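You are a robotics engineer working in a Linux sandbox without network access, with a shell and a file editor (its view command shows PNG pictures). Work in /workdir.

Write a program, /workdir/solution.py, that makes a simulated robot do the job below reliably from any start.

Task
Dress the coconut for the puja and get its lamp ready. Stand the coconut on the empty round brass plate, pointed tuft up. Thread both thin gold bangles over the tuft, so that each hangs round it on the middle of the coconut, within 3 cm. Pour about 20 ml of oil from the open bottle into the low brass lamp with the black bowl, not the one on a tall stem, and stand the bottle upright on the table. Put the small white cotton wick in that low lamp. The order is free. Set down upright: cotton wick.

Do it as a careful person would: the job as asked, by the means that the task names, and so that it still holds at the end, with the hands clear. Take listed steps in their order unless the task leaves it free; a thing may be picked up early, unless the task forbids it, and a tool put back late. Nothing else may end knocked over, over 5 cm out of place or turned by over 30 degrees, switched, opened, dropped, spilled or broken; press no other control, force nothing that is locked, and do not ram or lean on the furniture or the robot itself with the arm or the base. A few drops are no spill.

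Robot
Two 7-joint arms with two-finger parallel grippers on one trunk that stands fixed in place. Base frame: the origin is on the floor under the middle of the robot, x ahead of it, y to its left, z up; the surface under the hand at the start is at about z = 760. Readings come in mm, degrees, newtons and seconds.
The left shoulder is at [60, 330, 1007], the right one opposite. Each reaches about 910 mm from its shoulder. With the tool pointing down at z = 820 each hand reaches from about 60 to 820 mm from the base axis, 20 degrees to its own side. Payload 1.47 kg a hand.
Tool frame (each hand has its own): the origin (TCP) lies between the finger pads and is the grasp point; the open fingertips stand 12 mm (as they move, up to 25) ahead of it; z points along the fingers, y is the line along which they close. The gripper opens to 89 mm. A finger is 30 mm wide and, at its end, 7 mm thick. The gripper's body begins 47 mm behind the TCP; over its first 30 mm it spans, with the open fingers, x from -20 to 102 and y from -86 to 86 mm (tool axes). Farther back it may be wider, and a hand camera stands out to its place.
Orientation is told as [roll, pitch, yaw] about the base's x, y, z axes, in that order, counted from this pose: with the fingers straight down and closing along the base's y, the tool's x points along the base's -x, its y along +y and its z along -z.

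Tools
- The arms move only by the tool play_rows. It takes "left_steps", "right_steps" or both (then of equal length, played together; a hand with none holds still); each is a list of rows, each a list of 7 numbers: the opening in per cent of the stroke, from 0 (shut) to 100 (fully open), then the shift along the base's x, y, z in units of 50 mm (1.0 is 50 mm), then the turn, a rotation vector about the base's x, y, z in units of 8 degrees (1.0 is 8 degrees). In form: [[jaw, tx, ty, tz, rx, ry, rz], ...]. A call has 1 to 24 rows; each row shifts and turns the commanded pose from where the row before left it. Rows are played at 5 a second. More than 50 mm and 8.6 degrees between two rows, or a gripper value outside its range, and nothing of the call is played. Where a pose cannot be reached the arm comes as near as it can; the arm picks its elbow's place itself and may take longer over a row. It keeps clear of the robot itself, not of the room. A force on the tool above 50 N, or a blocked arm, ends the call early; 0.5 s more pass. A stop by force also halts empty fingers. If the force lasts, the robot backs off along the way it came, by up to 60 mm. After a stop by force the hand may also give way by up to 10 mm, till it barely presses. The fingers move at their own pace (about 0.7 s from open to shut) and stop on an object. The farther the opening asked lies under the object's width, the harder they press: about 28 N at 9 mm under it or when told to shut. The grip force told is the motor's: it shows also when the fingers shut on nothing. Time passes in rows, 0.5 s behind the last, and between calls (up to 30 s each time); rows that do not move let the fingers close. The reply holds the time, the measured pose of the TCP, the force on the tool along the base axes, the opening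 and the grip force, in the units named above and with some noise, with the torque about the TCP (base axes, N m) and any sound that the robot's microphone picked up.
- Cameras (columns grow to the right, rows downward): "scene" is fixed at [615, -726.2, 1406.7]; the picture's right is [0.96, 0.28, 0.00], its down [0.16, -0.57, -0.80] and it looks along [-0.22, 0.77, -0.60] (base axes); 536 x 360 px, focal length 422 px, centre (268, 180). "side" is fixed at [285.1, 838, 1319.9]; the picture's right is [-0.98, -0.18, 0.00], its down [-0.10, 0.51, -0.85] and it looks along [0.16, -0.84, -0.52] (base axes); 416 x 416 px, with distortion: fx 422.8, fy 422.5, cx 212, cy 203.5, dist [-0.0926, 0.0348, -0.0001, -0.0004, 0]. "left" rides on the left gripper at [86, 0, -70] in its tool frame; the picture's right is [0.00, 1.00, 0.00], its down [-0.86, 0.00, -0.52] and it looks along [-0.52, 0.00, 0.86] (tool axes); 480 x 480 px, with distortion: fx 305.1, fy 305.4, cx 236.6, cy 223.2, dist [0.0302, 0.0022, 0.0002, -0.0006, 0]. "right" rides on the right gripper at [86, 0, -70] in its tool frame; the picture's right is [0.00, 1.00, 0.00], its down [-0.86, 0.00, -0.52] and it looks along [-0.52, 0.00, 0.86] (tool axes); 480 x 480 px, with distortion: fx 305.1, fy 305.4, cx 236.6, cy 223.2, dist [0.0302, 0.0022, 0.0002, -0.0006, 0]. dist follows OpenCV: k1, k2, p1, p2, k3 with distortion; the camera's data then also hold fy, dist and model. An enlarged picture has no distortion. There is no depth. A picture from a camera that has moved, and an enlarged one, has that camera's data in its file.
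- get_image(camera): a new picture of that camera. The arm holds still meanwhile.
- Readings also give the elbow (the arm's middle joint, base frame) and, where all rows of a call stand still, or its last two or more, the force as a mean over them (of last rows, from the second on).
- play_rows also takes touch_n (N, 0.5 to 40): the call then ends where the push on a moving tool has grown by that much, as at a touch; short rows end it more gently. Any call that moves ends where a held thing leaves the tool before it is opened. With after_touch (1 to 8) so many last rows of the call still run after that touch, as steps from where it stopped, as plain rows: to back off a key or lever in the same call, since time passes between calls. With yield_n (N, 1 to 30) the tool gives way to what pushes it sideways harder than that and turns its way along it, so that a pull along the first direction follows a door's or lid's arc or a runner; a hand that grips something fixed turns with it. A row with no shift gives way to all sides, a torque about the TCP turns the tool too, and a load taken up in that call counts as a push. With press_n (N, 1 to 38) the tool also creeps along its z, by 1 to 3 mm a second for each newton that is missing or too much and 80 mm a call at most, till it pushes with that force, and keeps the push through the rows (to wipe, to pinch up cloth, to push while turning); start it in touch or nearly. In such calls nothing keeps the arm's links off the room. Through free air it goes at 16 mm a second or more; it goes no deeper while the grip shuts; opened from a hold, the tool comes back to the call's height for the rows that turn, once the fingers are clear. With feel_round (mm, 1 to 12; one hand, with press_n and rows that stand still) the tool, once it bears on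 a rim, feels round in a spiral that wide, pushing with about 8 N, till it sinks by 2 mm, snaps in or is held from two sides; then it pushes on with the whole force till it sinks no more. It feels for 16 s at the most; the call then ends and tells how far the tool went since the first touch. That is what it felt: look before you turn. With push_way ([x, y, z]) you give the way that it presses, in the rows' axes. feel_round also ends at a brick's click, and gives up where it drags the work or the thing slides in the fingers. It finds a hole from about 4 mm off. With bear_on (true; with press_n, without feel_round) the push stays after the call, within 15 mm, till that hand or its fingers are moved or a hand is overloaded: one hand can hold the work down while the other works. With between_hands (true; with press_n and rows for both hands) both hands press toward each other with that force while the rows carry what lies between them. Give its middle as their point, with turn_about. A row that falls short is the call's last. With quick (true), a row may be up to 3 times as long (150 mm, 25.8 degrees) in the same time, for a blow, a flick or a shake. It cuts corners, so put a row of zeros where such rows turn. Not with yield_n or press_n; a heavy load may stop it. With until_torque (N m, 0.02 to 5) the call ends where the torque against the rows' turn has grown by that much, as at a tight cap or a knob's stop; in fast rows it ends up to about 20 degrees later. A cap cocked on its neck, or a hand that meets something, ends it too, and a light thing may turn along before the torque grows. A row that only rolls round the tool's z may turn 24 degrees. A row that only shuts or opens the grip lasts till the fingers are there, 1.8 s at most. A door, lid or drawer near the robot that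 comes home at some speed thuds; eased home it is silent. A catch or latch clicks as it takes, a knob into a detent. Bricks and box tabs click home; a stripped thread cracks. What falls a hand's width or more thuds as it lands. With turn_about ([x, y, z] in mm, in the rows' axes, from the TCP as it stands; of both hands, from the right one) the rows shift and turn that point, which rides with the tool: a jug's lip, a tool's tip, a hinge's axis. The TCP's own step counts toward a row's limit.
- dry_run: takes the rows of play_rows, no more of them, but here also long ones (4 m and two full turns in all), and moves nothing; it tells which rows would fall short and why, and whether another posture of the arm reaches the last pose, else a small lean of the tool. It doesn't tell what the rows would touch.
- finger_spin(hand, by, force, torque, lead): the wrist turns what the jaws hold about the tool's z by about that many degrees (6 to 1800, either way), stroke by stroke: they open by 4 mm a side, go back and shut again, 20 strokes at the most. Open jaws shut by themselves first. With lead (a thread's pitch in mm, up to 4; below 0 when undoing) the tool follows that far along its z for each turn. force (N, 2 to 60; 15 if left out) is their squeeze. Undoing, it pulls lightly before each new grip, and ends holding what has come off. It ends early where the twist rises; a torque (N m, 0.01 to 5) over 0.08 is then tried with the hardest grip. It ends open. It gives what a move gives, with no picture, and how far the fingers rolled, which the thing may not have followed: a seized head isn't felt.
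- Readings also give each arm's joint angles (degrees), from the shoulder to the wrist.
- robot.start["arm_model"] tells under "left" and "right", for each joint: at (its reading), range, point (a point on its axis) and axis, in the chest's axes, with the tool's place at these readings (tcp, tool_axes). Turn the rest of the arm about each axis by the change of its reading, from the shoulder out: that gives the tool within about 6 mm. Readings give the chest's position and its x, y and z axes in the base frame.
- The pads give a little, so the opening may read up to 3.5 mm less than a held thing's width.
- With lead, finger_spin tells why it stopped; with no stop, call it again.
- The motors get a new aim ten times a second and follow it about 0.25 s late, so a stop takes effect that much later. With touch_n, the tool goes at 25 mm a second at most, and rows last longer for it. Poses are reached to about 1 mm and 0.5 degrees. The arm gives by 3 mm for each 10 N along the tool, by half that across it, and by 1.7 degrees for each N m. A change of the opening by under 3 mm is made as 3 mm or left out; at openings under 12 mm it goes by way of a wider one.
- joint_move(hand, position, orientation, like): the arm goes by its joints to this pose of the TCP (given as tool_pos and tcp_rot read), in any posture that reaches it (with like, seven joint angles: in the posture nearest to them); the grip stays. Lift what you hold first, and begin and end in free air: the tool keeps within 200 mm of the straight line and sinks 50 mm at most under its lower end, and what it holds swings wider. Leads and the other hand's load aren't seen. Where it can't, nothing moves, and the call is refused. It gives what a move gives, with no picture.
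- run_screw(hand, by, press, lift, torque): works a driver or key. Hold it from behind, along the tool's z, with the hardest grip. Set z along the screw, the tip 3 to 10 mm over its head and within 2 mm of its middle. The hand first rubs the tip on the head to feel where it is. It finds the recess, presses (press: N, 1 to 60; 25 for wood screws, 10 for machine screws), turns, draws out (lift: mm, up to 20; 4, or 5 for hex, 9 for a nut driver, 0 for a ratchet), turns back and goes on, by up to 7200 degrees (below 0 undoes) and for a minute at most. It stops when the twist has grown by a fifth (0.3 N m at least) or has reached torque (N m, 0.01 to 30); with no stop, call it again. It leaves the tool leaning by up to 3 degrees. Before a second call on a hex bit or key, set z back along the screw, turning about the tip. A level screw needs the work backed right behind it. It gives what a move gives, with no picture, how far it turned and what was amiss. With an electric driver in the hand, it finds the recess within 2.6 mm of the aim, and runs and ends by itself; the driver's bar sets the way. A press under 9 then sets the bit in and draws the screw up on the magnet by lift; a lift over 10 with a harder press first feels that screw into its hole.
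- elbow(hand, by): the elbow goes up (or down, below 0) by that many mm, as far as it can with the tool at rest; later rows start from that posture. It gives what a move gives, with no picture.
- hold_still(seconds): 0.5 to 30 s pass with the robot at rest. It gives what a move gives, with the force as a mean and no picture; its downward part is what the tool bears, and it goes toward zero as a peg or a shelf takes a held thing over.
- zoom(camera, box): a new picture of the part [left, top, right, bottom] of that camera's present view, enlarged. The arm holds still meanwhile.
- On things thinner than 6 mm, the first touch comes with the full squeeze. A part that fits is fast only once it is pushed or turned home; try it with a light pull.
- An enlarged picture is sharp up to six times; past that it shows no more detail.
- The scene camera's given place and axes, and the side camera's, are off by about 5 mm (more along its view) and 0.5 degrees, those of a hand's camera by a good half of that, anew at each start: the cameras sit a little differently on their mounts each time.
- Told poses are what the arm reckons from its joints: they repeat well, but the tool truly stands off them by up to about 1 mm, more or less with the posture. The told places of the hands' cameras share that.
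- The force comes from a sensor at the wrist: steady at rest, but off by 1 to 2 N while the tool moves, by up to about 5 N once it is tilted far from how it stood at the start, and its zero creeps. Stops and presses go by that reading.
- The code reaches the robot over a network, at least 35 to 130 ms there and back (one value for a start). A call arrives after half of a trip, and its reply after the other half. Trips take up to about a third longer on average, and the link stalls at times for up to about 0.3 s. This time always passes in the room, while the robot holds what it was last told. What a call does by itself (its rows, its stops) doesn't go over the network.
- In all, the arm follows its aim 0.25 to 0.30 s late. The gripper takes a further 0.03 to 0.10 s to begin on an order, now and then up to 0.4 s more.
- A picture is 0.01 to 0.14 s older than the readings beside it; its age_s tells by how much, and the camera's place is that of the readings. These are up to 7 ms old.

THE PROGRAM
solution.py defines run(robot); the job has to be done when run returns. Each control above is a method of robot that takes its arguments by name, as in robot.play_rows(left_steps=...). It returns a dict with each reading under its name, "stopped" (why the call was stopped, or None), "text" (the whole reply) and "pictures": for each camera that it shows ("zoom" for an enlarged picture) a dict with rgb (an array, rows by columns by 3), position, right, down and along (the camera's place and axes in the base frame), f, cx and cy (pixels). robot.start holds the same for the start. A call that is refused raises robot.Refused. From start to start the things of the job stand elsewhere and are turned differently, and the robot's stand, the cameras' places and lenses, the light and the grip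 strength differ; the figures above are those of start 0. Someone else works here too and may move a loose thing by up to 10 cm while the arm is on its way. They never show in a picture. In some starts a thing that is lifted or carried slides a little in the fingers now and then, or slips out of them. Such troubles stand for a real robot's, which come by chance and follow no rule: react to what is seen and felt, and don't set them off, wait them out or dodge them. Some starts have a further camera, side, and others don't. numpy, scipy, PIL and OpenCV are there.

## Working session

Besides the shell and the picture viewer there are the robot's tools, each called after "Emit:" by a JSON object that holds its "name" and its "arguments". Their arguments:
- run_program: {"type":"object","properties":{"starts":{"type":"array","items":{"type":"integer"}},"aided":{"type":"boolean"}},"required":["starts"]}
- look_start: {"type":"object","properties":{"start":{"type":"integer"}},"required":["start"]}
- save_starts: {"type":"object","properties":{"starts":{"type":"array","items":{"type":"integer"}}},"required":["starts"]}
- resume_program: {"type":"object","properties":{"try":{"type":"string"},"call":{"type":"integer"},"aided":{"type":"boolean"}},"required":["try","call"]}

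Start 0 reads:
t: 0.0
left_tool_pos: [455.1, 224.0, 1148.6]
left_tcp_rot: [-0.1, -0.1, 0.1]
left_wrist_force: [0.0, 0.0, 0.0]
left_wrist_torque: [0.0, 0.0, 0.0]
left_width: 88.8
left_grasp_force: 0.0
left_joint angles: [99.0, -32.7, -58.1, 97.5, -27.7, 99.9, -139.7]
left_elbow: [125.1, 456.1, 1268.9]
right_tool_pos: [429.3, -172.6, 1062.5]
right_tcp_rot: [-0.2, -0.1, -0.1]
right_wrist_force: [0.0, 0.0, 0.0]
right_wrist_torque: [0.0, 0.0, 0.0]
right_width: 88.8
right_grasp_force: 0.1
right_joint angles: [91.9, -30.0, -53.8, 115.7, -24.2, 83.9, -135.1]
right_elbow: [106.0, -448.0, 1276.2]
chest position: [-0.1, 0.1, 1006.8]
chest axes: [[1.0, -0.0002, 0.0], [0.0002, 1.0, 0.0], [0.0, 0.0, 1.0]]
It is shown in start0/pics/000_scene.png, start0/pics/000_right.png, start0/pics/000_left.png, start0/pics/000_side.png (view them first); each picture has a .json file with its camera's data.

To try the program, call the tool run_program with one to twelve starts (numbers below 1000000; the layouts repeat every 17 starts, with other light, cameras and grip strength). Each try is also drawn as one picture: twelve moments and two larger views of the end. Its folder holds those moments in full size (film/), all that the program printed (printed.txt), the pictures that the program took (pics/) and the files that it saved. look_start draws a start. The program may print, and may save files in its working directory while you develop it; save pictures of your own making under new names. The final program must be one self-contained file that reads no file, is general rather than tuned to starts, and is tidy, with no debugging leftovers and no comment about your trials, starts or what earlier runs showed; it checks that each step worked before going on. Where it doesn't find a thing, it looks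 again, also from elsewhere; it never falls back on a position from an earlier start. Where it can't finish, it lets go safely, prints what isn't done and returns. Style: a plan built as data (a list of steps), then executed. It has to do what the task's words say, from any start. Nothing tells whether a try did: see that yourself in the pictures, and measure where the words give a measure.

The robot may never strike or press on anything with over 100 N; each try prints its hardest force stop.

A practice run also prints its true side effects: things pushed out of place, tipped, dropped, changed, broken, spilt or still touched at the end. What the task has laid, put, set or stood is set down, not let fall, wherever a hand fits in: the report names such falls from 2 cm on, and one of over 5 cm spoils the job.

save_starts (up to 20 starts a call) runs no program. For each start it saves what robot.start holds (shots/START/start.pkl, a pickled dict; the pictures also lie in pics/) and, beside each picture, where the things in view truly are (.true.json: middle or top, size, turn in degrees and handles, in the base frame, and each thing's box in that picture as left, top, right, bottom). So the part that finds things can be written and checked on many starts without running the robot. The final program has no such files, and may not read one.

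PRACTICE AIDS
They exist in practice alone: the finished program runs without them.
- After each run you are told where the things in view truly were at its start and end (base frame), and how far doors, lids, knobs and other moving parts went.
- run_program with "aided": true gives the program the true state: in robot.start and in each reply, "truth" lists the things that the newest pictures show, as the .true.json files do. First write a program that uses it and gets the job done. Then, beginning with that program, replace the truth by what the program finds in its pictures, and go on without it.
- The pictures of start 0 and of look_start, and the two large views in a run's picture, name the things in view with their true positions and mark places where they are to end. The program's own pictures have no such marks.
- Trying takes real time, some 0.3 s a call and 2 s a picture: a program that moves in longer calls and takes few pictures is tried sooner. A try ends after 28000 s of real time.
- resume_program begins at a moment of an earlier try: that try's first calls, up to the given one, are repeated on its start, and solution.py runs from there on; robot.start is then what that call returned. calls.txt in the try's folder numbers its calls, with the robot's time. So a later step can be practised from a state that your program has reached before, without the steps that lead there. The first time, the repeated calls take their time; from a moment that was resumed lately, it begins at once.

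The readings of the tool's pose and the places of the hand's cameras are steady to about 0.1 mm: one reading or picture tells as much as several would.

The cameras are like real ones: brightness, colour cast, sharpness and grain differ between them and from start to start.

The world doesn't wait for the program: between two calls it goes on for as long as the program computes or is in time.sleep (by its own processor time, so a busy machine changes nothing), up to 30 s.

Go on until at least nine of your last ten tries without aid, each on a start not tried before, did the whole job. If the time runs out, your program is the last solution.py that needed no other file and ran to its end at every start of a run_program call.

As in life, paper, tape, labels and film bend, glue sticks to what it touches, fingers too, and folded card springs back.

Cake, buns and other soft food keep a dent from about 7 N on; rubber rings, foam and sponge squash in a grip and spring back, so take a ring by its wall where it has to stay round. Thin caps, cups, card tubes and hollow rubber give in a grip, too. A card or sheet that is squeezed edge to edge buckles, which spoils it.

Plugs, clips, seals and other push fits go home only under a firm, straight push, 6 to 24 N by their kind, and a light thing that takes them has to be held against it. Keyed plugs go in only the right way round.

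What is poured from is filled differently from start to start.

```bash
cd /workdir; ls -laR . | head -50; cat start0/pics/*.json; nproc; free -g; python3 -c "import cv2, numpy, scipy; print(cv2.__version__, numpy.__version__, scipy.__version__)"; pip list 2>/dev/null
```

```text
.:
total 16
drwxr-xr-x  4 agent agent 4096 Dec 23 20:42 .
drwxr-xr-x 22 root  root  4096 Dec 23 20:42 ..
drwxr-xr-x  2 agent agent 4096 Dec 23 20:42 pics
drwxr-xr-x  3 agent agent 4096 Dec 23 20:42 start0

./pics:
total 8
drwxr-xr-x 2 agent agent 4096 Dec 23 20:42 .
drwxr-xr-x 4 agent agent 4096 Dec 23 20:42 ..

./start0:
total 12
drwxr-xr-x 3 agent agent 4096 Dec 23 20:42 .
drwxr-xr-x 4 agent agent 4096 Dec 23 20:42 ..
drwxr-xr-x 2 agent agent 4096 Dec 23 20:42 pics

./start0/pics:
total 1252
drwxr-xr-x 2 agent agent   4096 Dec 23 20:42 .
drwxr-xr-x 3 agent agent   4096 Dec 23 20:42 ..
-rw-r--r-- 1 agent agent    269 Jan  1  1970 000_left.json
-rw-r--r-- 1 agent agent 341790 Jan  1  1970 000_left.png
-rw-r--r-- 1 agent agent    272 Jan  1  1970 000_right.json
-rw-r--r-- 1 agent agent 343343 Jan  1  1970 000_right.png
-rw-r--r-- 1 agent agent    196 Jan  1  1970 000_scene.json
-rw-r--r-- 1 agent agent 292524 Jan  1  1970 000_scene.png
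-rw-r--r-- 1 agent agent    276 Jan  1  1970 000_side.json
-rw-r--r-- 1 agent agent 271674 Jan  1  1970 000_side.png
{"position": [368.6, 224.3, 1217.7], "right": [-0.0006, 1.0, 0.0001], "down": [0.8554, 0.0004, 0.518], "along": [0.518, 0.0003, -0.8554], "f": 305.1, "cx": 236.6, "cy": 223.2, "fy": 305.4, "dist": [0.0302, 0.0022, 0.0002, -0.0006, 0], "model": "radial", "age_s": 0.046}{"position": [343.1, -172.5, 1132.8], "right": [0.001, 1.0, -0.0028], "down": [0.8553, 0.0006, 0.5182], "along": [0.5182, -0.0029, -0.8552], "f": 305.1, "cx": 236.6, "cy": 223.2, "fy": 305.4, "dist": [0.0302, 0.0022, 0.0002, -0.0006, 0], "model": "radial", "age_s": 0.052}{"position": [615.0, -726.2, 1406.7], "right": [0.9612, 0.2757, 0.0], "down": [0.1645, -0.5737, -0.8023], "along": [-0.2212, 0.7713, -0.5969], "f": 421.9, "cx": 268.0, "cy": 180.0, "age_s": 0.054}{"position": [285.1, 838.0, 1319.9], "right": [-0.9832, -0.1828, 0.0], "down": [-0.0957, 0.5146, -0.8521], "along": [0.1557, -0.8377, -0.5234], "f": 422.8, "cx": 212.0, "cy": 203.5, "fy": 422.5, "dist": [-0.0926, 0.0348, -0.0001, -0.0004, 0], "model": "radial", "age_s": 0.07}2
               total        used        free      shared  buff/cache   available
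Mem:               3           0           3           0           0           3
Swap:              0           0           0
4.12.0 2.3.5 1.16.1
```

View /workdir/start0/pics/000_scene.png

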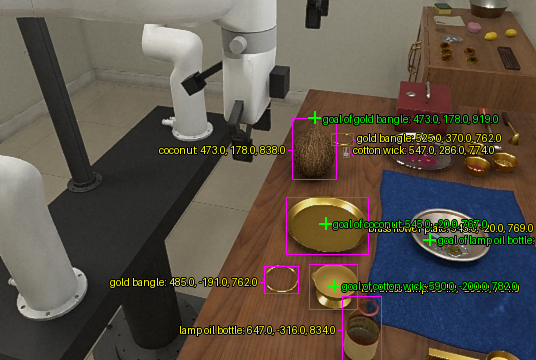

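View /workdir/start0/pics/000_right.png

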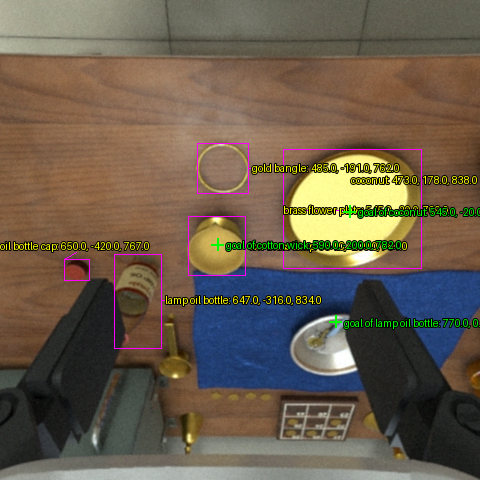

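View /workdir/start0/pics/000_left.png

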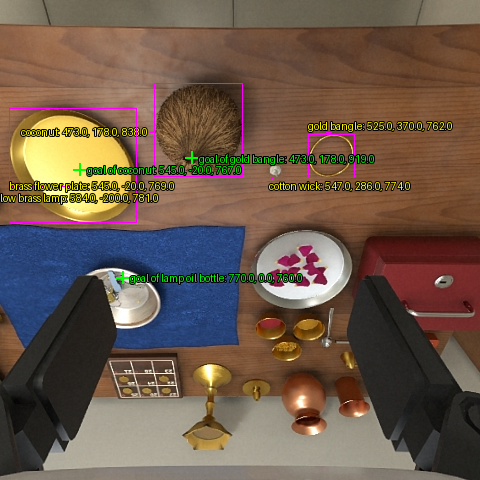

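View /workdir/start0/pics/000_side.png

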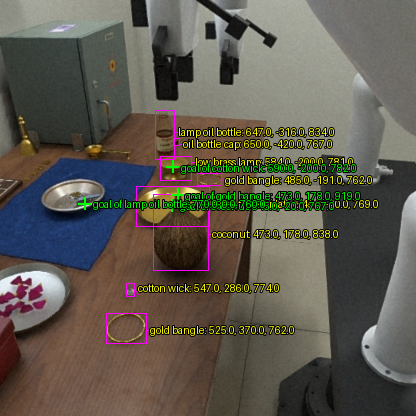

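Emit:
{"name": "save_starts", "arguments": {"starts": [0,1,2,3,4,5,6,7,8,9,10,11,12,13,14,15,16]}}

```text
shots/0: start.pkl, pics/000_scene.true.json, pics/000_right.true.json, pics/000_left.true.json, pics/000_side.true.json
shots/1: start.pkl, pics/000_scene.true.json, pics/000_right.true.json, pics/000_left.true.json, pics/000_side.true.json
shots/2: start.pkl, pics/000_scene.true.json, pics/000_right.true.json, pics/000_left.true.json, pics/000_side.true.json
shots/3: start.pkl, pics/000_scene.true.json, pics/000_right.true.json, pics/000_left.true.json, pics/000_side.true.json
shots/4: start.pkl, pics/000_scene.true.json, pics/000_right.true.json, pics/000_left.true.json, pics/000_side.true.json
shots/5: start.pkl, pics/000_scene.true.json, pics/000_right.true.json, pics/000_left.true.json, pics/000_side.true.json
shots/6: start.pkl, pics/000_scene.true.json, pics/000_right.true.json, pics/000_left.true.json, pics/000_side.true.json
shots/7: start.pkl, pics/000_scene.true.json, pics/000_right.true.json, pics/000_left.true.json, pics/000_side.true.json
shots/8: start.pkl, pics/000_scene.true.json, pics/000_right.true.json, pics/000_left.true.json, pics/000_side.true.json
shots/9: start.pkl, pics/000_scene.true.json, pics/000_right.true.json, pics/000_left.true.json, pics/000_side.true.json
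shots/10: start.pkl, pics/000_scene.true.json, pics/000_right.true.json, pics/000_left.true.json, pics/000_side.true.json
shots/11: start.pkl, pics/000_scene.true.json, pics/000_right.true.json, pics/000_left.true.json, pics/000_side.true.json
shots/12: start.pkl, pics/000_scene.true.json, pics/000_right.true.json, pics/000_left.true.json, pics/000_side.true.json
shots/13: start.pkl, pics/000_scene.true.json, pics/000_right.true.json, pics/000_left.true.json, pics/000_side.true.json
shots/14: start.pkl, pics/000_scene.true.json, pics/000_right.true.json, pics/000_left.true.json, pics/000_side.true.json
shots/15: start.pkl, pics/000_scene.true.json, pics/000_right.true.json, pics/000_left.true.json, pics/000_side.true.json
shots/16: start.pkl, pics/000_scene.true.json, pics/000_right.true.json, pics/000_left.true.json, pics/000_side.true.json
```

```bash
cd /workdir; ls shots/0 shots/0/pics; cat shots/0/pics/000_scene.true.json; echo; python3 -c "
import pickle
s=pickle.load(open('shots/0/start.pkl','rb'))
for k,v in s.items():
    if k=='pictures':
        for c,p in v.items(): print(c,{a:(b.shape if a=='rgb' else b) for a,b in p.items()})
    else: print(k,':',v)
"; python3 --version
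```

```text
shots/0:
pics
start.pkl

shots/0/pics:
000_left.json
000_left.png
000_left.true.json
000_right.json
000_right.png
000_right.true.json
000_scene.json
000_scene.png
000_scene.true.json
000_side.json
000_side.png
000_side.true.json
{"time_s": 0.0, "things": [{"name": "coconut", "centre": [473.0, 178.0, 838.0], "size": [108.0, 105.0, 156.0], "yaw": 100.0, "tilt": 0, "foot_top_z": [760.0, 916.0], "box": [292, 118, 336, 179]}, {"name": "brass flower plate", "centre": [545.0, -20.0, 769.0], "size": [180.0, 177.0, 18.0], "yaw": -90.0, "tilt": 0, "foot_top_z": [760.0, 778.0], "box": [286, 197, 368, 254]}, {"name": "gold bangle", "centre": [525.0, 370.0, 762.0], "size": [70.0, 70.0, 6.0], "yaw": 53.0, "tilt": 0, "foot_top_z": [759.0, 765.0], "box": [331, 133, 353, 145]}, {"name": "gold bangle", "centre": [485.0, -191.0, 762.0], "size": [70.0, 70.0, 6.0], "yaw": 9.0, "tilt": 0, "foot_top_z": [759.0, 765.0], "box": [264, 266, 298, 293]}, {"name": "lamp oil bottle", "centre": [647.0, -316.0, 834.0], "size": [50.0, 50.0, 148.0], "yaw": -137.0, "tilt": 0, "foot_top_z": [760.0, 908.0], "box": [342, 296, 381, 360]}, {"name": "low brass lamp", "centre": [584.0, -200.0, 781.0], "size": [78.0, 88.0, 43.0], "yaw": -90.0, "tilt": 0, "foot_top_z": [760.0, 803.0], "box": [309, 264, 357, 309]}, {"name": "puja table", "top": [770.0, 0.0, 760.0], "size": [1360.0, 780.0], "yaw": -90.0}, {"name": "cotton wick", "centre": [547.0, 286.0, 774.0], "size": [16.0, 16.0, 28.0], "yaw": 120.0, "tilt": 0, "foot_top_z": [760.0, 788.0], "box": [343, 147, 349, 157]}, {"name": "kubera lamp", "top": [590.0, -200.0, 782.0], "size": [44.0, 44.0], "yaw": -90.0}, {"name": "oil bottle cap", "centre": [650.0, -420.0, 767.0], "size": [31.0, 31.0, 14.0], "yaw": -90.0, "tilt": 0, "foot_top_z": [760.0, 774.0]}]}
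stopped : None
text : t: 0.0
left_tool_pos: [455.1, 224.0, 1148.6]
left_tcp_rot: [-0.1, -0.1, 0.1]
left_wrist_force: [0.0, 0.0, 0.0]
left_wrist_torque: [0.0, 0.0, 0.0]
left_width: 88.8
left_grasp_force: 0.0
left_joint angles: [99.0, -32.7, -58.1, 97.5, -27.7, 99.9, -139.7]
left_elbow: [125.1, 456.1, 1268.9]
right_tool_pos: [429.3, -172.6, 1062.5]
right_tcp_rot: [-0.2, -0.1, -0.1]
right_wrist_force: [0.0, 0.0, 0.0]
right_wrist_torque: [0.0, 0.0, 0.0]
right_width: 88.8
right_grasp_force: 0.1
right_joint angles: [91.9, -30.0, -53.8, 115.7, -24.2, 83.9, -135.1]
right_elbow: [106.0, -448.0, 1276.2]
chest position: [-0.1, 0.1, 1006.8]
chest axes: [[1.0, -0.0002, 0.0], [0.0002, 1.0, 0.0], [0.0, 0.0, 1.0]]
t : 0.0
left_tool_pos : [455.1, 224.0, 1148.6]
left_tcp_rot : [-0.1, -0.1, 0.1]
left_wrist_force : [0.0, 0.0, 0.0]
left_wrist_torque : [0.0, 0.0, 0.0]
left_width : 88.8
left_grasp_force : 0.0
left_joint angles : [99.0, -32.7, -58.1, 97.5, -27.7, 99.9, -139.7]
left_elbow : [125.1, 456.1, 1268.9]
right_tool_pos : [429.3, -172.6, 1062.5]
right_tcp_rot : [-0.2, -0.1, -0.1]
right_wrist_force : [0.0, 0.0, 0.0]
right_wrist_torque : [0.0, 0.0, 0.0]
right_width : 88.8
right_grasp_force : 0.1
right_joint angles : [91.9, -30.0, -53.8, 115.7, -24.2, 83.9, -135.1]
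right_elbow : [106.0, -448.0, 1276.2]
chest position : [-0.1, 0.1, 1006.8]
chest axes : [[1.0, -0.0002, 0.0], [0.0002, 1.0, 0.0], [0.0, 0.0, 1.0]]
scene {'position': array([ 615. , -726.2, 1406.7]), 'right': array([0.9612, 0.2757, 0.    ]), 'down': array([ 0.1645, -0.5737, -0.8023]), 'along': array([-0.2212,  0.7713, -0.5969]), 'f': 421.9, 'cx': 268.0, 'cy': 180.0, 'age_s': 0.054, 'rgb': (360, 536, 3)}
right {'position': array([ 343.1, -172.5, 1132.8]), 'right': array([ 0.001 ,  1.    , -0.0028]), 'down': array([8.553e-01, 6.000e-04, 5.182e-01]), 'along': array([ 0.5182, -0.0029, -0.8552]), 'f': 305.1, 'cx': 236.6, 'cy': 223.2, 'fy': 305.4, 'dist': array([ 0.0302,  0.0022,  0.0002, -0.0006,  0.    ]), 'model': 'radial', 'age_s': 0.052, 'rgb': (480, 480, 3)}
left {'position': array([ 368.6,  224.3, 1217.7]), 'right': array([-6.e-04,  1.e+00,  1.e-04]), 'down': array([8.554e-01, 4.000e-04, 5.180e-01]), 'along': array([ 5.180e-01,  3.000e-04, -8.554e-01]), 'f': 305.1, 'cx': 236.6, 'cy': 223.2, 'fy': 305.4, 'dist': array([ 0.0302,  0.0022,  0.0002, -0.0006,  0.    ]), 'model': 'radial', 'age_s': 0.046, 'rgb': (480, 480, 3)}
side {'position': array([ 285.1,  838. , 1319.9]), 'right': array([-0.9832, -0.1828,  0.    ]), 'down': array([-0.0957,  0.5146, -0.8521]), 'along': array([ 0.1557, -0.8377, -0.5234]), 'f': 422.8, 'cx': 212.0, 'cy': 203.5, 'fy': 422.5, 'dist': array([-0.0926,  0.0348, -0.0001, -0.0004,  0.    ]), 'model': 'radial', 'age_s': 0.07, 'rgb': (416, 416, 3)}
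arm_model : {'left': {'at': [98.99, -32.66, -58.15, 97.49, -27.73, 99.85, -139.7], 'range': [[-175.0, 175.0], [-116.0, 118.0], [-175.0, 175.0], [-3.0, 181.0], [-175.0, 175.0], [-95.0, 178.0], [-175.0, 175.0]], 'point': [[60.0, 330.0, 0.0], [60.0, 330.0, 0.0], [84.7, 486.2, 246.7], [125.1, 456.2, 261.6], [396.9, 273.5, 388.3], [396.9, 273.5, 388.3], [455.0, 224.3, 291.4]], 'axis': [[0.0, 0.0, -1.0], [0.9877, -0.1563, 0.0], [-0.0843, -0.5331, -0.8419], [0.633, 0.6238, -0.4584], [-0.752, 0.6362, -0.1726], [0.6459, 0.7634, -0.0001], [-0.0011, 0.0011, 1.0]], 'slides': [False, False, False, False, False, False, False], 'tcp': [455.2, 224.1, 141.6], 'tool_axes': [[-1.0, -0.0011, -0.0011], [-0.0011, 1.0, -0.0011], [0.0011, -0.0011, -1.0]]}, 'right': {'at': [91.88, -30.03, -53.83, 115.66, -24.17, 83.88, -135.1], 'range': [[-175.0, 175.0], [-116.0, 118.0], [-175.0, 175.0], [-3.0, 181.0], [-175.0, 175.0], [-95.0, 178.0], [-175.0, 175.0]], 'point': [[60.0, -330.0, 0.0], [60.0, -330.0, 0.0], [64.8, -476.6, 253.7], [106.3, -448.4, 269.2], [375.4, -225.2, 302.4], [375.4, -225.2, 302.4], [429.4, -172.0, 205.2]], 'axis': [[0.0, 0.0, 1.0], [-0.9995, -0.0328, 0.0], [0.0164, -0.5002, 0.8657], [-0.6129, 0.6791, 0.404], [0.705, 0.7009, -0.1086], [-0.7053, 0.7089, -0.0033], [0.0009, -0.0037, -1.0]], 'slides': [False, False, False, False, False, False, False], 'tcp': [429.5, -172.6, 55.4], 'tool_axes': [[-1.0, 0.0008, -0.0009], [0.0008, 1.0, -0.0037], [0.0009, -0.0037, -1.0]]}}
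Python 3.13.15
```

```bash
cd /workdir; cat > /tmp/tab.py <<'E'
import json,pickle,glob,sys
for i in range(17):
    s=pickle.load(open(f'shots/{i}/start.pkl','rb'))
    th={}
    for f in glob.glob(f'shots/{i}/pics/*.true.json'):
        for t in json.load(open(f))['things']:
            th[(t['name'],tuple(t.get('centre',t.get('top'))))]=t
    print('==',i,list(s['pictures']),s['left_tool_pos'],s['left_tcp_rot'],s['right_tool_pos'],s['right_tcp_rot'],s['chest position'], s['pictures']['scene']['position'])
    for k in sorted(th):
        t=th[k]; print('   ',k[0],k[1],t['size'],t['yaw'],t.get('tilt'),t.get('foot_top_z'))
E
python3 /tmp/tab.py
```

```text
== 0 ['scene', 'right', 'left', 'side'] [455.1, 224.0, 1148.6] [-0.1, -0.1, 0.1] [429.3, -172.6, 1062.5] [-0.2, -0.1, -0.1] [-0.1, 0.1, 1006.8] [ 615.  -726.2 1406.7]
    brass flower plate (545.0, -20.0, 769.0) [180.0, 177.0, 18.0] -90.0 0 [760.0, 778.0]
    coconut (473.0, 178.0, 838.0) [108.0, 105.0, 156.0] 100.0 0 [760.0, 916.0]
    cotton wick (547.0, 286.0, 774.0) [16.0, 16.0, 28.0] 120.0 0 [760.0, 788.0]
    gold bangle (485.0, -191.0, 762.0) [70.0, 70.0, 6.0] 9.0 0 [759.0, 765.0]
    gold bangle (525.0, 370.0, 762.0) [70.0, 70.0, 6.0] 53.0 0 [759.0, 765.0]
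    kubera lamp (590.0, -200.0, 782.0) [44.0, 44.0] -90.0 None None
    lamp oil bottle (647.0, -316.0, 834.0) [50.0, 50.0, 148.0] -137.0 0 [760.0, 908.0]
    low brass lamp (584.0, -200.0, 781.0) [78.0, 88.0, 43.0] -90.0 0 [760.0, 803.0]
    oil bottle cap (650.0, -420.0, 767.0) [31.0, 31.0, 14.0] -90.0 0 [760.0, 774.0]
    puja table (770.0, 0.0, 760.0) [1360.0, 780.0] -90.0 None None
== 1 ['scene', 'right', 'left', 'side'] [356.8, 162.0, 1118.1] [0.0, 0.0, 0.1] [353.5, -167.2, 1121.4] [-0.1, 0.0, 0.1] [-0.1, -0.1, 1006.8] [1172.4 -231.9 1624.6]
    brass flower plate (545.0, 30.0, 769.0) [180.0, 177.0, 18.0] -90.0 0 [760.0, 778.0]
    coconut (580.0, 383.0, 838.0) [108.0, 105.0, 156.0] 89.0 0 [760.0, 916.0]
    cotton wick (569.0, 515.0, 774.0) [16.0, 16.0, 28.0] -169.0 0 [760.0, 788.0]
    gold bangle (473.0, 240.0, 762.0) [70.0, 70.0, 6.0] -89.0 0 [759.0, 765.0]
    gold bangle (487.0, -137.0, 762.0) [70.0, 70.0, 6.0] 12.0 0 [759.0, 765.0]
    kubera lamp (641.0, -263.0, 782.0) [44.0, 44.0] 90.0 None None
    lamp oil bottle (481.0, -489.0, 834.0) [50.0, 50.0, 148.0] 22.0 0 [760.0, 908.0]
    low brass lamp (647.0, -263.0, 781.0) [78.0, 88.0, 43.0] 90.0 0 [760.0, 803.0]
    puja table (770.0, 50.0, 760.0) [1360.0, 780.0] -90.0 None None
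== 2 ['scene', 'right', 'left', 'side'] [367.0, 134.9, 1136.3] [0.0, 0.0, 0.0] [370.1, -128.6, 1138.0] [0.0, 0.1, 0.0] [0.0, -0.1, 1006.9] [ 922.1 -277.4 1611.9]
    brass flower plate (545.0, 30.0, 769.0) [180.0, 177.0, 18.0] -90.0 0 [760.0, 778.0]
    coconut (580.0, 200.0, 838.0) [108.0, 105.0, 156.0] -90.0 0 [760.0, 916.0]
    cotton wick (397.0, 415.0, 774.0) [16.0, 16.0, 28.0] -178.0 0 [760.0, 788.0]
    gold bangle (433.0, -141.0, 762.0) [70.0, 70.0, 6.0] -35.0 0 [759.0, 765.0]
    gold bangle (512.0, 398.0, 762.0) [70.0, 70.0, 6.0] 98.0 0 [759.0, 765.0]
    kubera lamp (421.0, -298.0, 782.0) [44.0, 44.0] 2.0 None None
    lamp oil bottle (569.0, -323.0, 834.0) [50.0, 50.0, 148.0] -61.0 0 [760.0, 908.0]
    low brass lamp (421.0, -304.0, 781.0) [78.0, 88.0, 43.0] 2.0 0 [760.0, 803.0]
    puja table (770.0, 50.0, 760.0) [1360.0, 780.0] -90.0 None None
== 3 ['scene', 'right', 'left', 'side'] [430.3, 169.6, 1068.0] [-0.1, 0.1, 0.2] [389.3, -249.8, 1067.8] [-0.3, -0.1, 0.3] [-0.2, 0.2, 1007.1] [1129.2 -226.3 1516.8]
    brass flower plate (485.0, 7.0, 769.0) [180.0, 177.0, 18.0] 33.0 0 [760.0, 778.0]
    coconut (560.0, 274.0, 838.0) [108.0, 105.0, 156.0] -3.0 0 [760.0, 916.0]
    cotton wick (545.0, 381.0, 774.0) [16.0, 16.0, 28.0] 141.0 0 [760.0, 788.0]
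    gold bangle (408.0, -211.0, 762.0) [70.0, 70.0, 6.0] 148.0 0 [759.0, 765.0]
    gold bangle (433.0, 361.0, 762.0) [70.0, 70.0, 6.0] 129.0 0 [759.0, 765.0]
    kubera lamp (446.0, -347.0, 782.0) [44.0, 44.0] -7.0 None None
    lamp oil bottle (470.0, -475.0, 834.0) [50.0, 50.0, 148.0] 141.0 0 [760.0, 908.0]
    low brass lamp (445.0, -353.0, 781.0) [78.0, 88.0, 43.0] -7.0 0 [760.0, 803.0]
    oil bottle cap (650.0, -370.0, 767.0) [31.0, 31.0, 14.0] -90.0 0 [760.0, 774.0]
    puja table (770.0, 50.0, 760.0) [1360.0, 780.0] -90.0 None None
== 4 ['scene', 'right', 'left', 'side'] [432.5, 164.5, 1061.4] [0.0, 0.0, 0.0] [411.2, -211.6, 1075.5] [0.0, 0.0, 0.0] [0.2, 0.1, 1007.1] [1145.7 -220.8 1490.2]
    brass flower plate (545.0, 30.0, 769.0) [180.0, 177.0, 18.0] -90.0 0 [760.0, 778.0]
    coconut (529.0, 201.0, 838.0) [108.0, 105.0, 156.0] -107.0 0 [760.0, 916.0]
    cotton wick (630.0, 363.0, 774.0) [16.0, 16.0, 28.0] -159.0 0 [760.0, 788.0]
    gold bangle (418.0, -161.0, 762.0) [70.0, 70.0, 6.0] -65.0 0 [759.0, 765.0]
    gold bangle (475.0, 333.0, 762.0) [70.0, 70.0, 6.0] 0.0 0 [759.0, 765.0]
    kubera lamp (554.0, -294.0, 782.0) [44.0, 44.0] -137.0 None None
    lamp oil bottle (426.0, -397.0, 834.0) [50.0, 50.0, 148.0] -117.0 0 [760.0, 908.0]
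    low brass lamp (550.0, -290.0, 781.0) [78.0, 88.0, 43.0] -137.0 0 [760.0, 803.0]
    oil bottle cap (650.0, -370.0, 767.0) [31.0, 31.0, 14.0] -90.0 0 [760.0, 774.0]
    puja table (770.0, 50.0, 760.0) [1360.0, 780.0] -90.0 None NoneTraceback (most recent call last):
  File "/tmp/tab.py", line 10, in <module>
    t=th[k]; print('   ',k[0],k[1],t['size'],t['yaw'],t.get('tilt'),t.get('foot_top_z'))
                                   ~^^^^^^^^
KeyError: 'size'
```

```bash
cd /workdir; mkdir -p v; cat > /tmp/mont.py <<'E'
from PIL import Image
import sys
def mont(files,cols,out,size=None):
    ims=[Image.open(f).convert('RGB') for f in files]
    if size: ims=[i.resize(size) for i in ims]
    w=max(i.width for i in ims);h=max(i.height for i in ims)
    rows=(len(ims)+cols-1)//cols
    M=Image.new('RGB',(w*cols,h*rows))
    for k,i in enumerate(ims): M.paste(i,((k%cols)*w,(k//cols)*h))
    M.save(out)
if __name__=='__main__':
    mont(sys.argv[3:],int(sys.argv[2]),sys.argv[1])
E
cp /tmp/mont.py v/mont.py
python3 /tmp/mont.py v/a.png 3 shots/{0,1,2,3,4,5,6,7,8}/pics/000_scene.png;python3 /tmp/mont.py v/b.png 3 shots/{9,10,11,12,13,14,15,16}/pics/000_scene.png
```

```text
(no output)
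```

```bash
cd /workdir; sed -i "s/t\['size'\],t\['yaw'\],t.get('tilt'),t.get('foot_top_z'))/t.get('size'),t.get('yaw'),t.get('tilt') or '', '' if 'size' in t else t)/; s/range(17)/range(5,17)/" /tmp/tab.py; python3 /tmp/tab.py | sed 's/\.0\([,)]\)/\1/g; s/\.0\]/]/g'
```

```text
== 5 ['scene', 'right', 'left', 'side'] [359.9, 154.9, 1095.6] [0, 0, 0] [429, -242.1, 1113.1] [0, 0, 0] [-0, -0.1, 1006.9] [ 693.3  930.6 1662.7]
    brass flower plate (495, -20, 769) [180, 177, 18] -90.0  
    coconut (530, 150, 838) [108, 105, 156] -90.0  
    cotton wick (463, 230, 774) [16, 16, 28] -7.0  
    gold bangle (385, 322, 762) [70, 70, 6] -148.0  
    gold bangle (393, -233, 762) [70, 70, 6] -64.0  
    kubera lamp (540, -200, 782) [44, 44] -90.0  
    lamp oil bottle (409, -338, 834) [50, 50, 148] 100.0  
    low brass lamp (534, -200, 781) [78, 88, 43] -90.0  
    oil bottle cap (600, -420, 767) [31, 31, 14] -90.0  
    puja table (720, 0, 760) [1360, 780] -90.0  
== 6 ['scene', 'right', 'left', 'side'] [449.1, 669.5, 1029.9] [0, 0, -0.1] [369.1, -131, 1155.5] [0, 0, 0] [-0.1, -0.1, 1007] [ 961.7  851.1 1962.3]
    brass flower plate (545, 30, 769) [180, 177, 18] -90.0  
    cash box (745, 605, 790) [200, 150, 60] -90.0  
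    cash box lid (746, 605, 840) None None  {'name': 'cash box lid', 'centre': [746, 605, 840], 'handles': [[750, 605, 869]], 'moves': 'turns', 'axis': [0, 1, 0], 'pivot': [822, 605, 820], 'now': -0, 'shut_open': [0, 105], 'box': [115, 314, 265, 398]}
    cash box lock (702, 605, 826) None None  {'name': 'cash box lock', 'centre': [702, 605, 826], 'handles': [[704, 605, 864]], 'moves': 'turns', 'axis': [0, 0, 1], 'pivot': [704, 605, 846], 'now': 0, 'shut_open': [0, 90], 'box': [178, 342, 194, 353]}
    coconut (580, 200, 838) [108, 105, 156] -90.0  
    cotton wick (538, 370, 774) [16, 16, 28] -144.0  
    gold bangle (421, -221, 762) [70, 70, 6] -96.0  
    gold bangle (440, 211, 762) [70, 70, 6] -8.0  
    kubera lamp (535, -171, 782) [44, 44] -167.0  
    lamp oil bottle (431, -437, 834) [50, 50, 148] 156.0  
    low brass lamp (534, -166, 781) [78, 88, 43] -167.0  
    puja table (770, 50, 760) [1360, 780] -90.0  
== 7 ['scene', 'right', 'left', 'side'] [379.4, 95.7, 1104.1] [0, 0, -0.1] [384.1, -257.7, 1115] [0, -0.1, 0] [0.2, -0.1, 1007.1] [ 738.9 -774.5 1518.3]
    brass flower plate (545, -70, 769) [180, 177, 18] -90.0  
    coconut (578, 129, 838) [108, 105, 156] 84.0  
    cotton wick (499, 258, 774) [16, 16, 28] -173.0  
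    gold bangle (428, 198, 762) [70, 70, 6] 52.0  
    gold bangle (559, -330, 762) [70, 70, 6] 108.0  
    kubera lamp (429, -345, 782) [44, 44] -39.0  
    lamp oil bottle (441, -512, 834) [50, 50, 148] 55.0  
    low brass lamp (425, -350, 781) [78, 88, 43] -39.0  
    puja table (770, -50, 760) [1360, 780] -90.0  
== 8 ['scene', 'right', 'left', 'side'] [407, 221.2, 1091] [-0.1, 0.1, 0.1] [360.1, -153.4, 1141.8] [0, 0, 0] [0.1, 0, 1006.8] [1026.3 -590.1 1799.4]
    brass flower plate (495, 30, 769) [180, 177, 18] -90.0  
    coconut (530, 200, 838) [108, 105, 156] -90.0  
    cotton wick (520, 377, 774) [16, 16, 28] 144.0  
    gold bangle (375, 254, 762) [70, 70, 6] 126.0  
    gold bangle (382, -275, 762) [70, 70, 6] -59.0  
    kubera lamp (388, -155, 782) [44, 44] 7.0  
    lamp oil bottle (576, -306, 834) [50, 50, 148] -74.0  
    low brass lamp (389, -161, 781) [78, 88, 43] 7.0  
    puja table (720, 50, 760) [1360, 780] -90.0  
    rose petal (649, 397, 766) [29, 28, 4] 66.0 4 
    rose petal (677, 360, 766) [27, 27, 3] 96.0 3 
== 9 ['scene', 'right', 'left', 'side'] [381.5, 87.2, 1061.8] [0, 0, -0.1] [419.5, -195.9, 1063.8] [-0.1, -0.1, 0] [-0, -0.2, 1007] [1186.  -349.8 1492.9]
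    brass flower plate (595, -20, 769) [180, 177, 18] -90.0  
    coconut (512, 159, 838) [108, 105, 156] -61.0  
    cotton wick (653, 458, 774) [16, 16, 28] -18.0  
    gold bangle (438, -100, 762) [70, 70, 6] 92.0  
    gold bangle (466, 330, 762) [70, 70, 6] 35.0  
    kubera lamp (596, -405, 782) [44, 44] -39.0  
    lamp oil bottle (469, -322, 834) [50, 50, 148] 138.0  
    low brass lamp (592, -410, 781) [78, 88, 43] -39.0  
    puja table (820, 0, 760) [1360, 780] -90.0  
    right table drawer (600, -280, 663) None None  {'name': 'right table drawer', 'centre': [600, -280, 663], 'handles': [[438, -280, 676]], 'moves': 'slides', 'axis': [-1, 0, 0], 'now': 0, 'shut_open': [0, 260]}
== 10 ['scene', 'right', 'left', 'side'] [392.9, 553.1, 1068.7] [0, 0, 0] [331.8, -208.1, 1142.5] [0, 0, 0] [0.1, 0, 1007] [  661.8 -1034.1  1721. ]
    brass flower plate (545, -20, 769) [180, 177, 18] -90.0  
    cash box lid (746, 555, 840) None None  {'name': 'cash box lid', 'centre': [746, 555, 840], 'handles': [[750, 555, 869]], 'moves': 'turns', 'axis': [0, 1, 0], 'pivot': [822, 555, 820], 'now': -0, 'shut_open': [0, 105], 'box': [168, 324, 306, 396]}
    cash box lock (702, 555, 826) None None  {'name': 'cash box lock', 'centre': [702, 555, 826], 'handles': [[704, 555, 864]], 'moves': 'turns', 'axis': [0, 0, 1], 'pivot': [704, 555, 846], 'now': 0, 'shut_open': [0, 90], 'box': [230, 349, 244, 358]}
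    coconut (571, 185, 838) [108, 105, 156] 4.0  
    cotton wick (499, 328, 774) [16, 16, 28] 13.0  
    gold bangle (435, 140, 762) [70, 70, 6] 30.0  
    gold bangle (473, -179, 762) [70, 70, 6] 19.0  
    kubera lamp (558, -347, 782) [44, 44] 151.0  
    lamp oil bottle (541, -448, 834) [50, 50, 148] -106.0  
    low brass lamp (561, -342, 781) [78, 88, 43] 151.0  
    puja table (770, 0, 760) [1360, 780] -90.0  
== 11 ['scene', 'right', 'left', 'side'] [413.2, 209, 1056.9] [0.1, -0.2, -0.1] [371.2, -124.9, 1120.3] [-0.1, 0.1, 0.1] [-0.1, -0, 1007] [1022.4 -652.  1805.3]
    brass flower plate (595, 30, 769) [180, 177, 18] -90.0  
    coconut (581, 327, 838) [108, 105, 156] 166.0  
    cotton wick (646, 421, 774) [16, 16, 28] -119.0  
    gold bangle (447, 241, 762) [70, 70, 6] 25.0  
    gold bangle (456, -187, 762) [70, 70, 6] -52.0  
    kubera lamp (563, -147, 782) [44, 44] -173.0  
    lamp oil bottle (622, -279, 834) [50, 50, 148] 44.0  
    low brass lamp (562, -141, 781) [78, 88, 43] -173.0  
    puja table (820, 50, 760) [1360, 780] -90.0  
== 12 ['scene', 'right', 'left', 'side'] [376.3, 107.5, 1080.7] [0, -0.1, -0.2] [420.1, -194.4, 1064.1] [-0.1, 0, -0.1] [0.2, -0.1, 1007] [ 745.1  676.6 1413.4]
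    brass flower plate (495, -20, 769) [180, 177, 18] -90.0  
    coconut (492, 145, 838) [108, 105, 156] -12.0  
    cotton wick (339, 419, 774) [16, 16, 28] -162.0  
    gold bangle (363, 244, 762) [70, 70, 6] 9.0  
    gold bangle (370, -262, 762) [70, 70, 6] -7.0  
    kubera lamp (535, -177, 782) [44, 44] 66.0  
    lamp oil bottle (439, -348, 834) [50, 50, 148] 136.0  
    low brass lamp (540, -179, 781) [78, 88, 43] 66.0  
    oil bottle cap (600, -420, 767) [31, 31, 14] -90.0  
    puja table (720, 0, 760) [1360, 780] -90.0  
    rubber key tag (711, -3, 783) None None  {'name': 'rubber key tag', 'centre': [711, -3, 783], 'moves': 'turns', 'axis': [0.35, 0.14, 0.93], 'pivot': [742, -8, 772], 'now': -0, 'shut_open': [0, 100], 'box': [170, 315, 180, 334]}
== 13 ['scene', 'right', 'left', 'side'] [368.7, 131.9, 1136.7] [0, 0, 0] [344.5, -186.1, 1128.8] [0, 0, 0] [0.1, 0.2, 1007] [ 675.1  653.5 1368.1]
    brass flower plate (545, -20, 769) [180, 177, 18] -90.0  
    coconut (580, 150, 838) [108, 105, 156] -90.0  
    cotton wick (505, 306, 774) [16, 16, 28] -19.0  
    gold bangle (395, 114, 762) [70, 70, 6] -146.0  
    gold bangle (440, -212, 762) [70, 70, 6] -42.0  
    kubera lamp (557, -196, 782) [44, 44] 65.0  
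    lamp oil bottle (510, -372, 834) [50, 50, 148] 174.0  
    low brass lamp (562, -198, 781) [78, 88, 43] 65.0  
    puja table (770, 0, 760) [1360, 780] -90.0  
== 14 ['scene', 'right', 'left', 'side'] [369.8, 127.2, 1155.5] [0, 0, -0.1] [422.6, -188.7, 1082.5] [0.1, 0.2, -0.2] [-0, 0, 1007] [ 963.3 -406.  1471.7]
    brass flower plate (487, -9, 769) [180, 177, 18] 180.0  
    coconut (528, 364, 838) [108, 105, 156] 90.0  
    cotton wick (390, 291, 774) [16, 16, 28] 8.0  
    gold bangle (346, 172, 762) [70, 70, 6] 40.0  
    gold bangle (404, -273, 762) [70, 70, 6] -125.0  
    kubera lamp (529, -245, 782) [44, 44] -83.0  
    lamp oil bottle (509, -377, 834) [50, 50, 148] 79.0  
    low brass lamp (523, -246, 781) [78, 88, 43] -83.0  
    oil bottle cap (600, -420, 767) [31, 31, 14] -90.0  
    puja table (720, 0, 760) [1360, 780] -90.0  
== 15 ['scene', 'right', 'left', 'side'] [342.4, 189.7, 1126.8] [0, 0, 0] [354.6, -166.7, 1137.2] [0, -0.1, -0.1] [0.1, 0, 1007.1] [ 425.7 -777.6 1474.9]
    brass flower plate (495, 30, 769) [180, 177, 18] -90.0  
    coconut (523, 276, 838) [108, 105, 156] -83.0  
    cotton wick (373, 446, 774) [16, 16, 28] 140.0  
    gold bangle (383, 308, 762) [70, 70, 6] 152.0  
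    gold bangle (554, -186, 762) [70, 70, 6] 8.0  
    kubera lamp (395, -237, 782) [44, 44] -66.0  
    lamp oil bottle (675, -369, 834) [50, 50, 148] 0.0  
    low brass lamp (390, -239, 781) [78, 88, 43] -66.0  
    puja table (720, 50, 760) [1360, 780] -90.0  
== 16 ['scene', 'right', 'left', 'side'] [360.5, 152.6, 1131.2] [0, 0.1, 0] [424.9, -183.9, 1063.5] [0, 0, -0.1] [0, 0.1, 1006.9] [ 881.3 -613.8 1980.6]
    brass flower plate (545, -20, 769) [180, 177, 18] -90.0  
    coconut (580, 150, 838) [108, 105, 156] -90.0  
    cotton wick (371, 398, 774) [16, 16, 28] 175.0  
    gold bangle (436, 227, 762) [70, 70, 6] -46.0  
    gold bangle (497, -194, 762) [70, 70, 6] -157.0  
    kubera lamp (640, -319, 782) [44, 44] -4.0  
    lamp oil bottle (461, -283, 834) [50, 50, 148] -82.0  
    low brass lamp (640, -325, 781) [78, 88, 43] -4.0  
    oil bottle cap (650, -420, 767) [31, 31, 14] -90.0  
    puja table (770, 0, 760) [1360, 780] -90.0  
```

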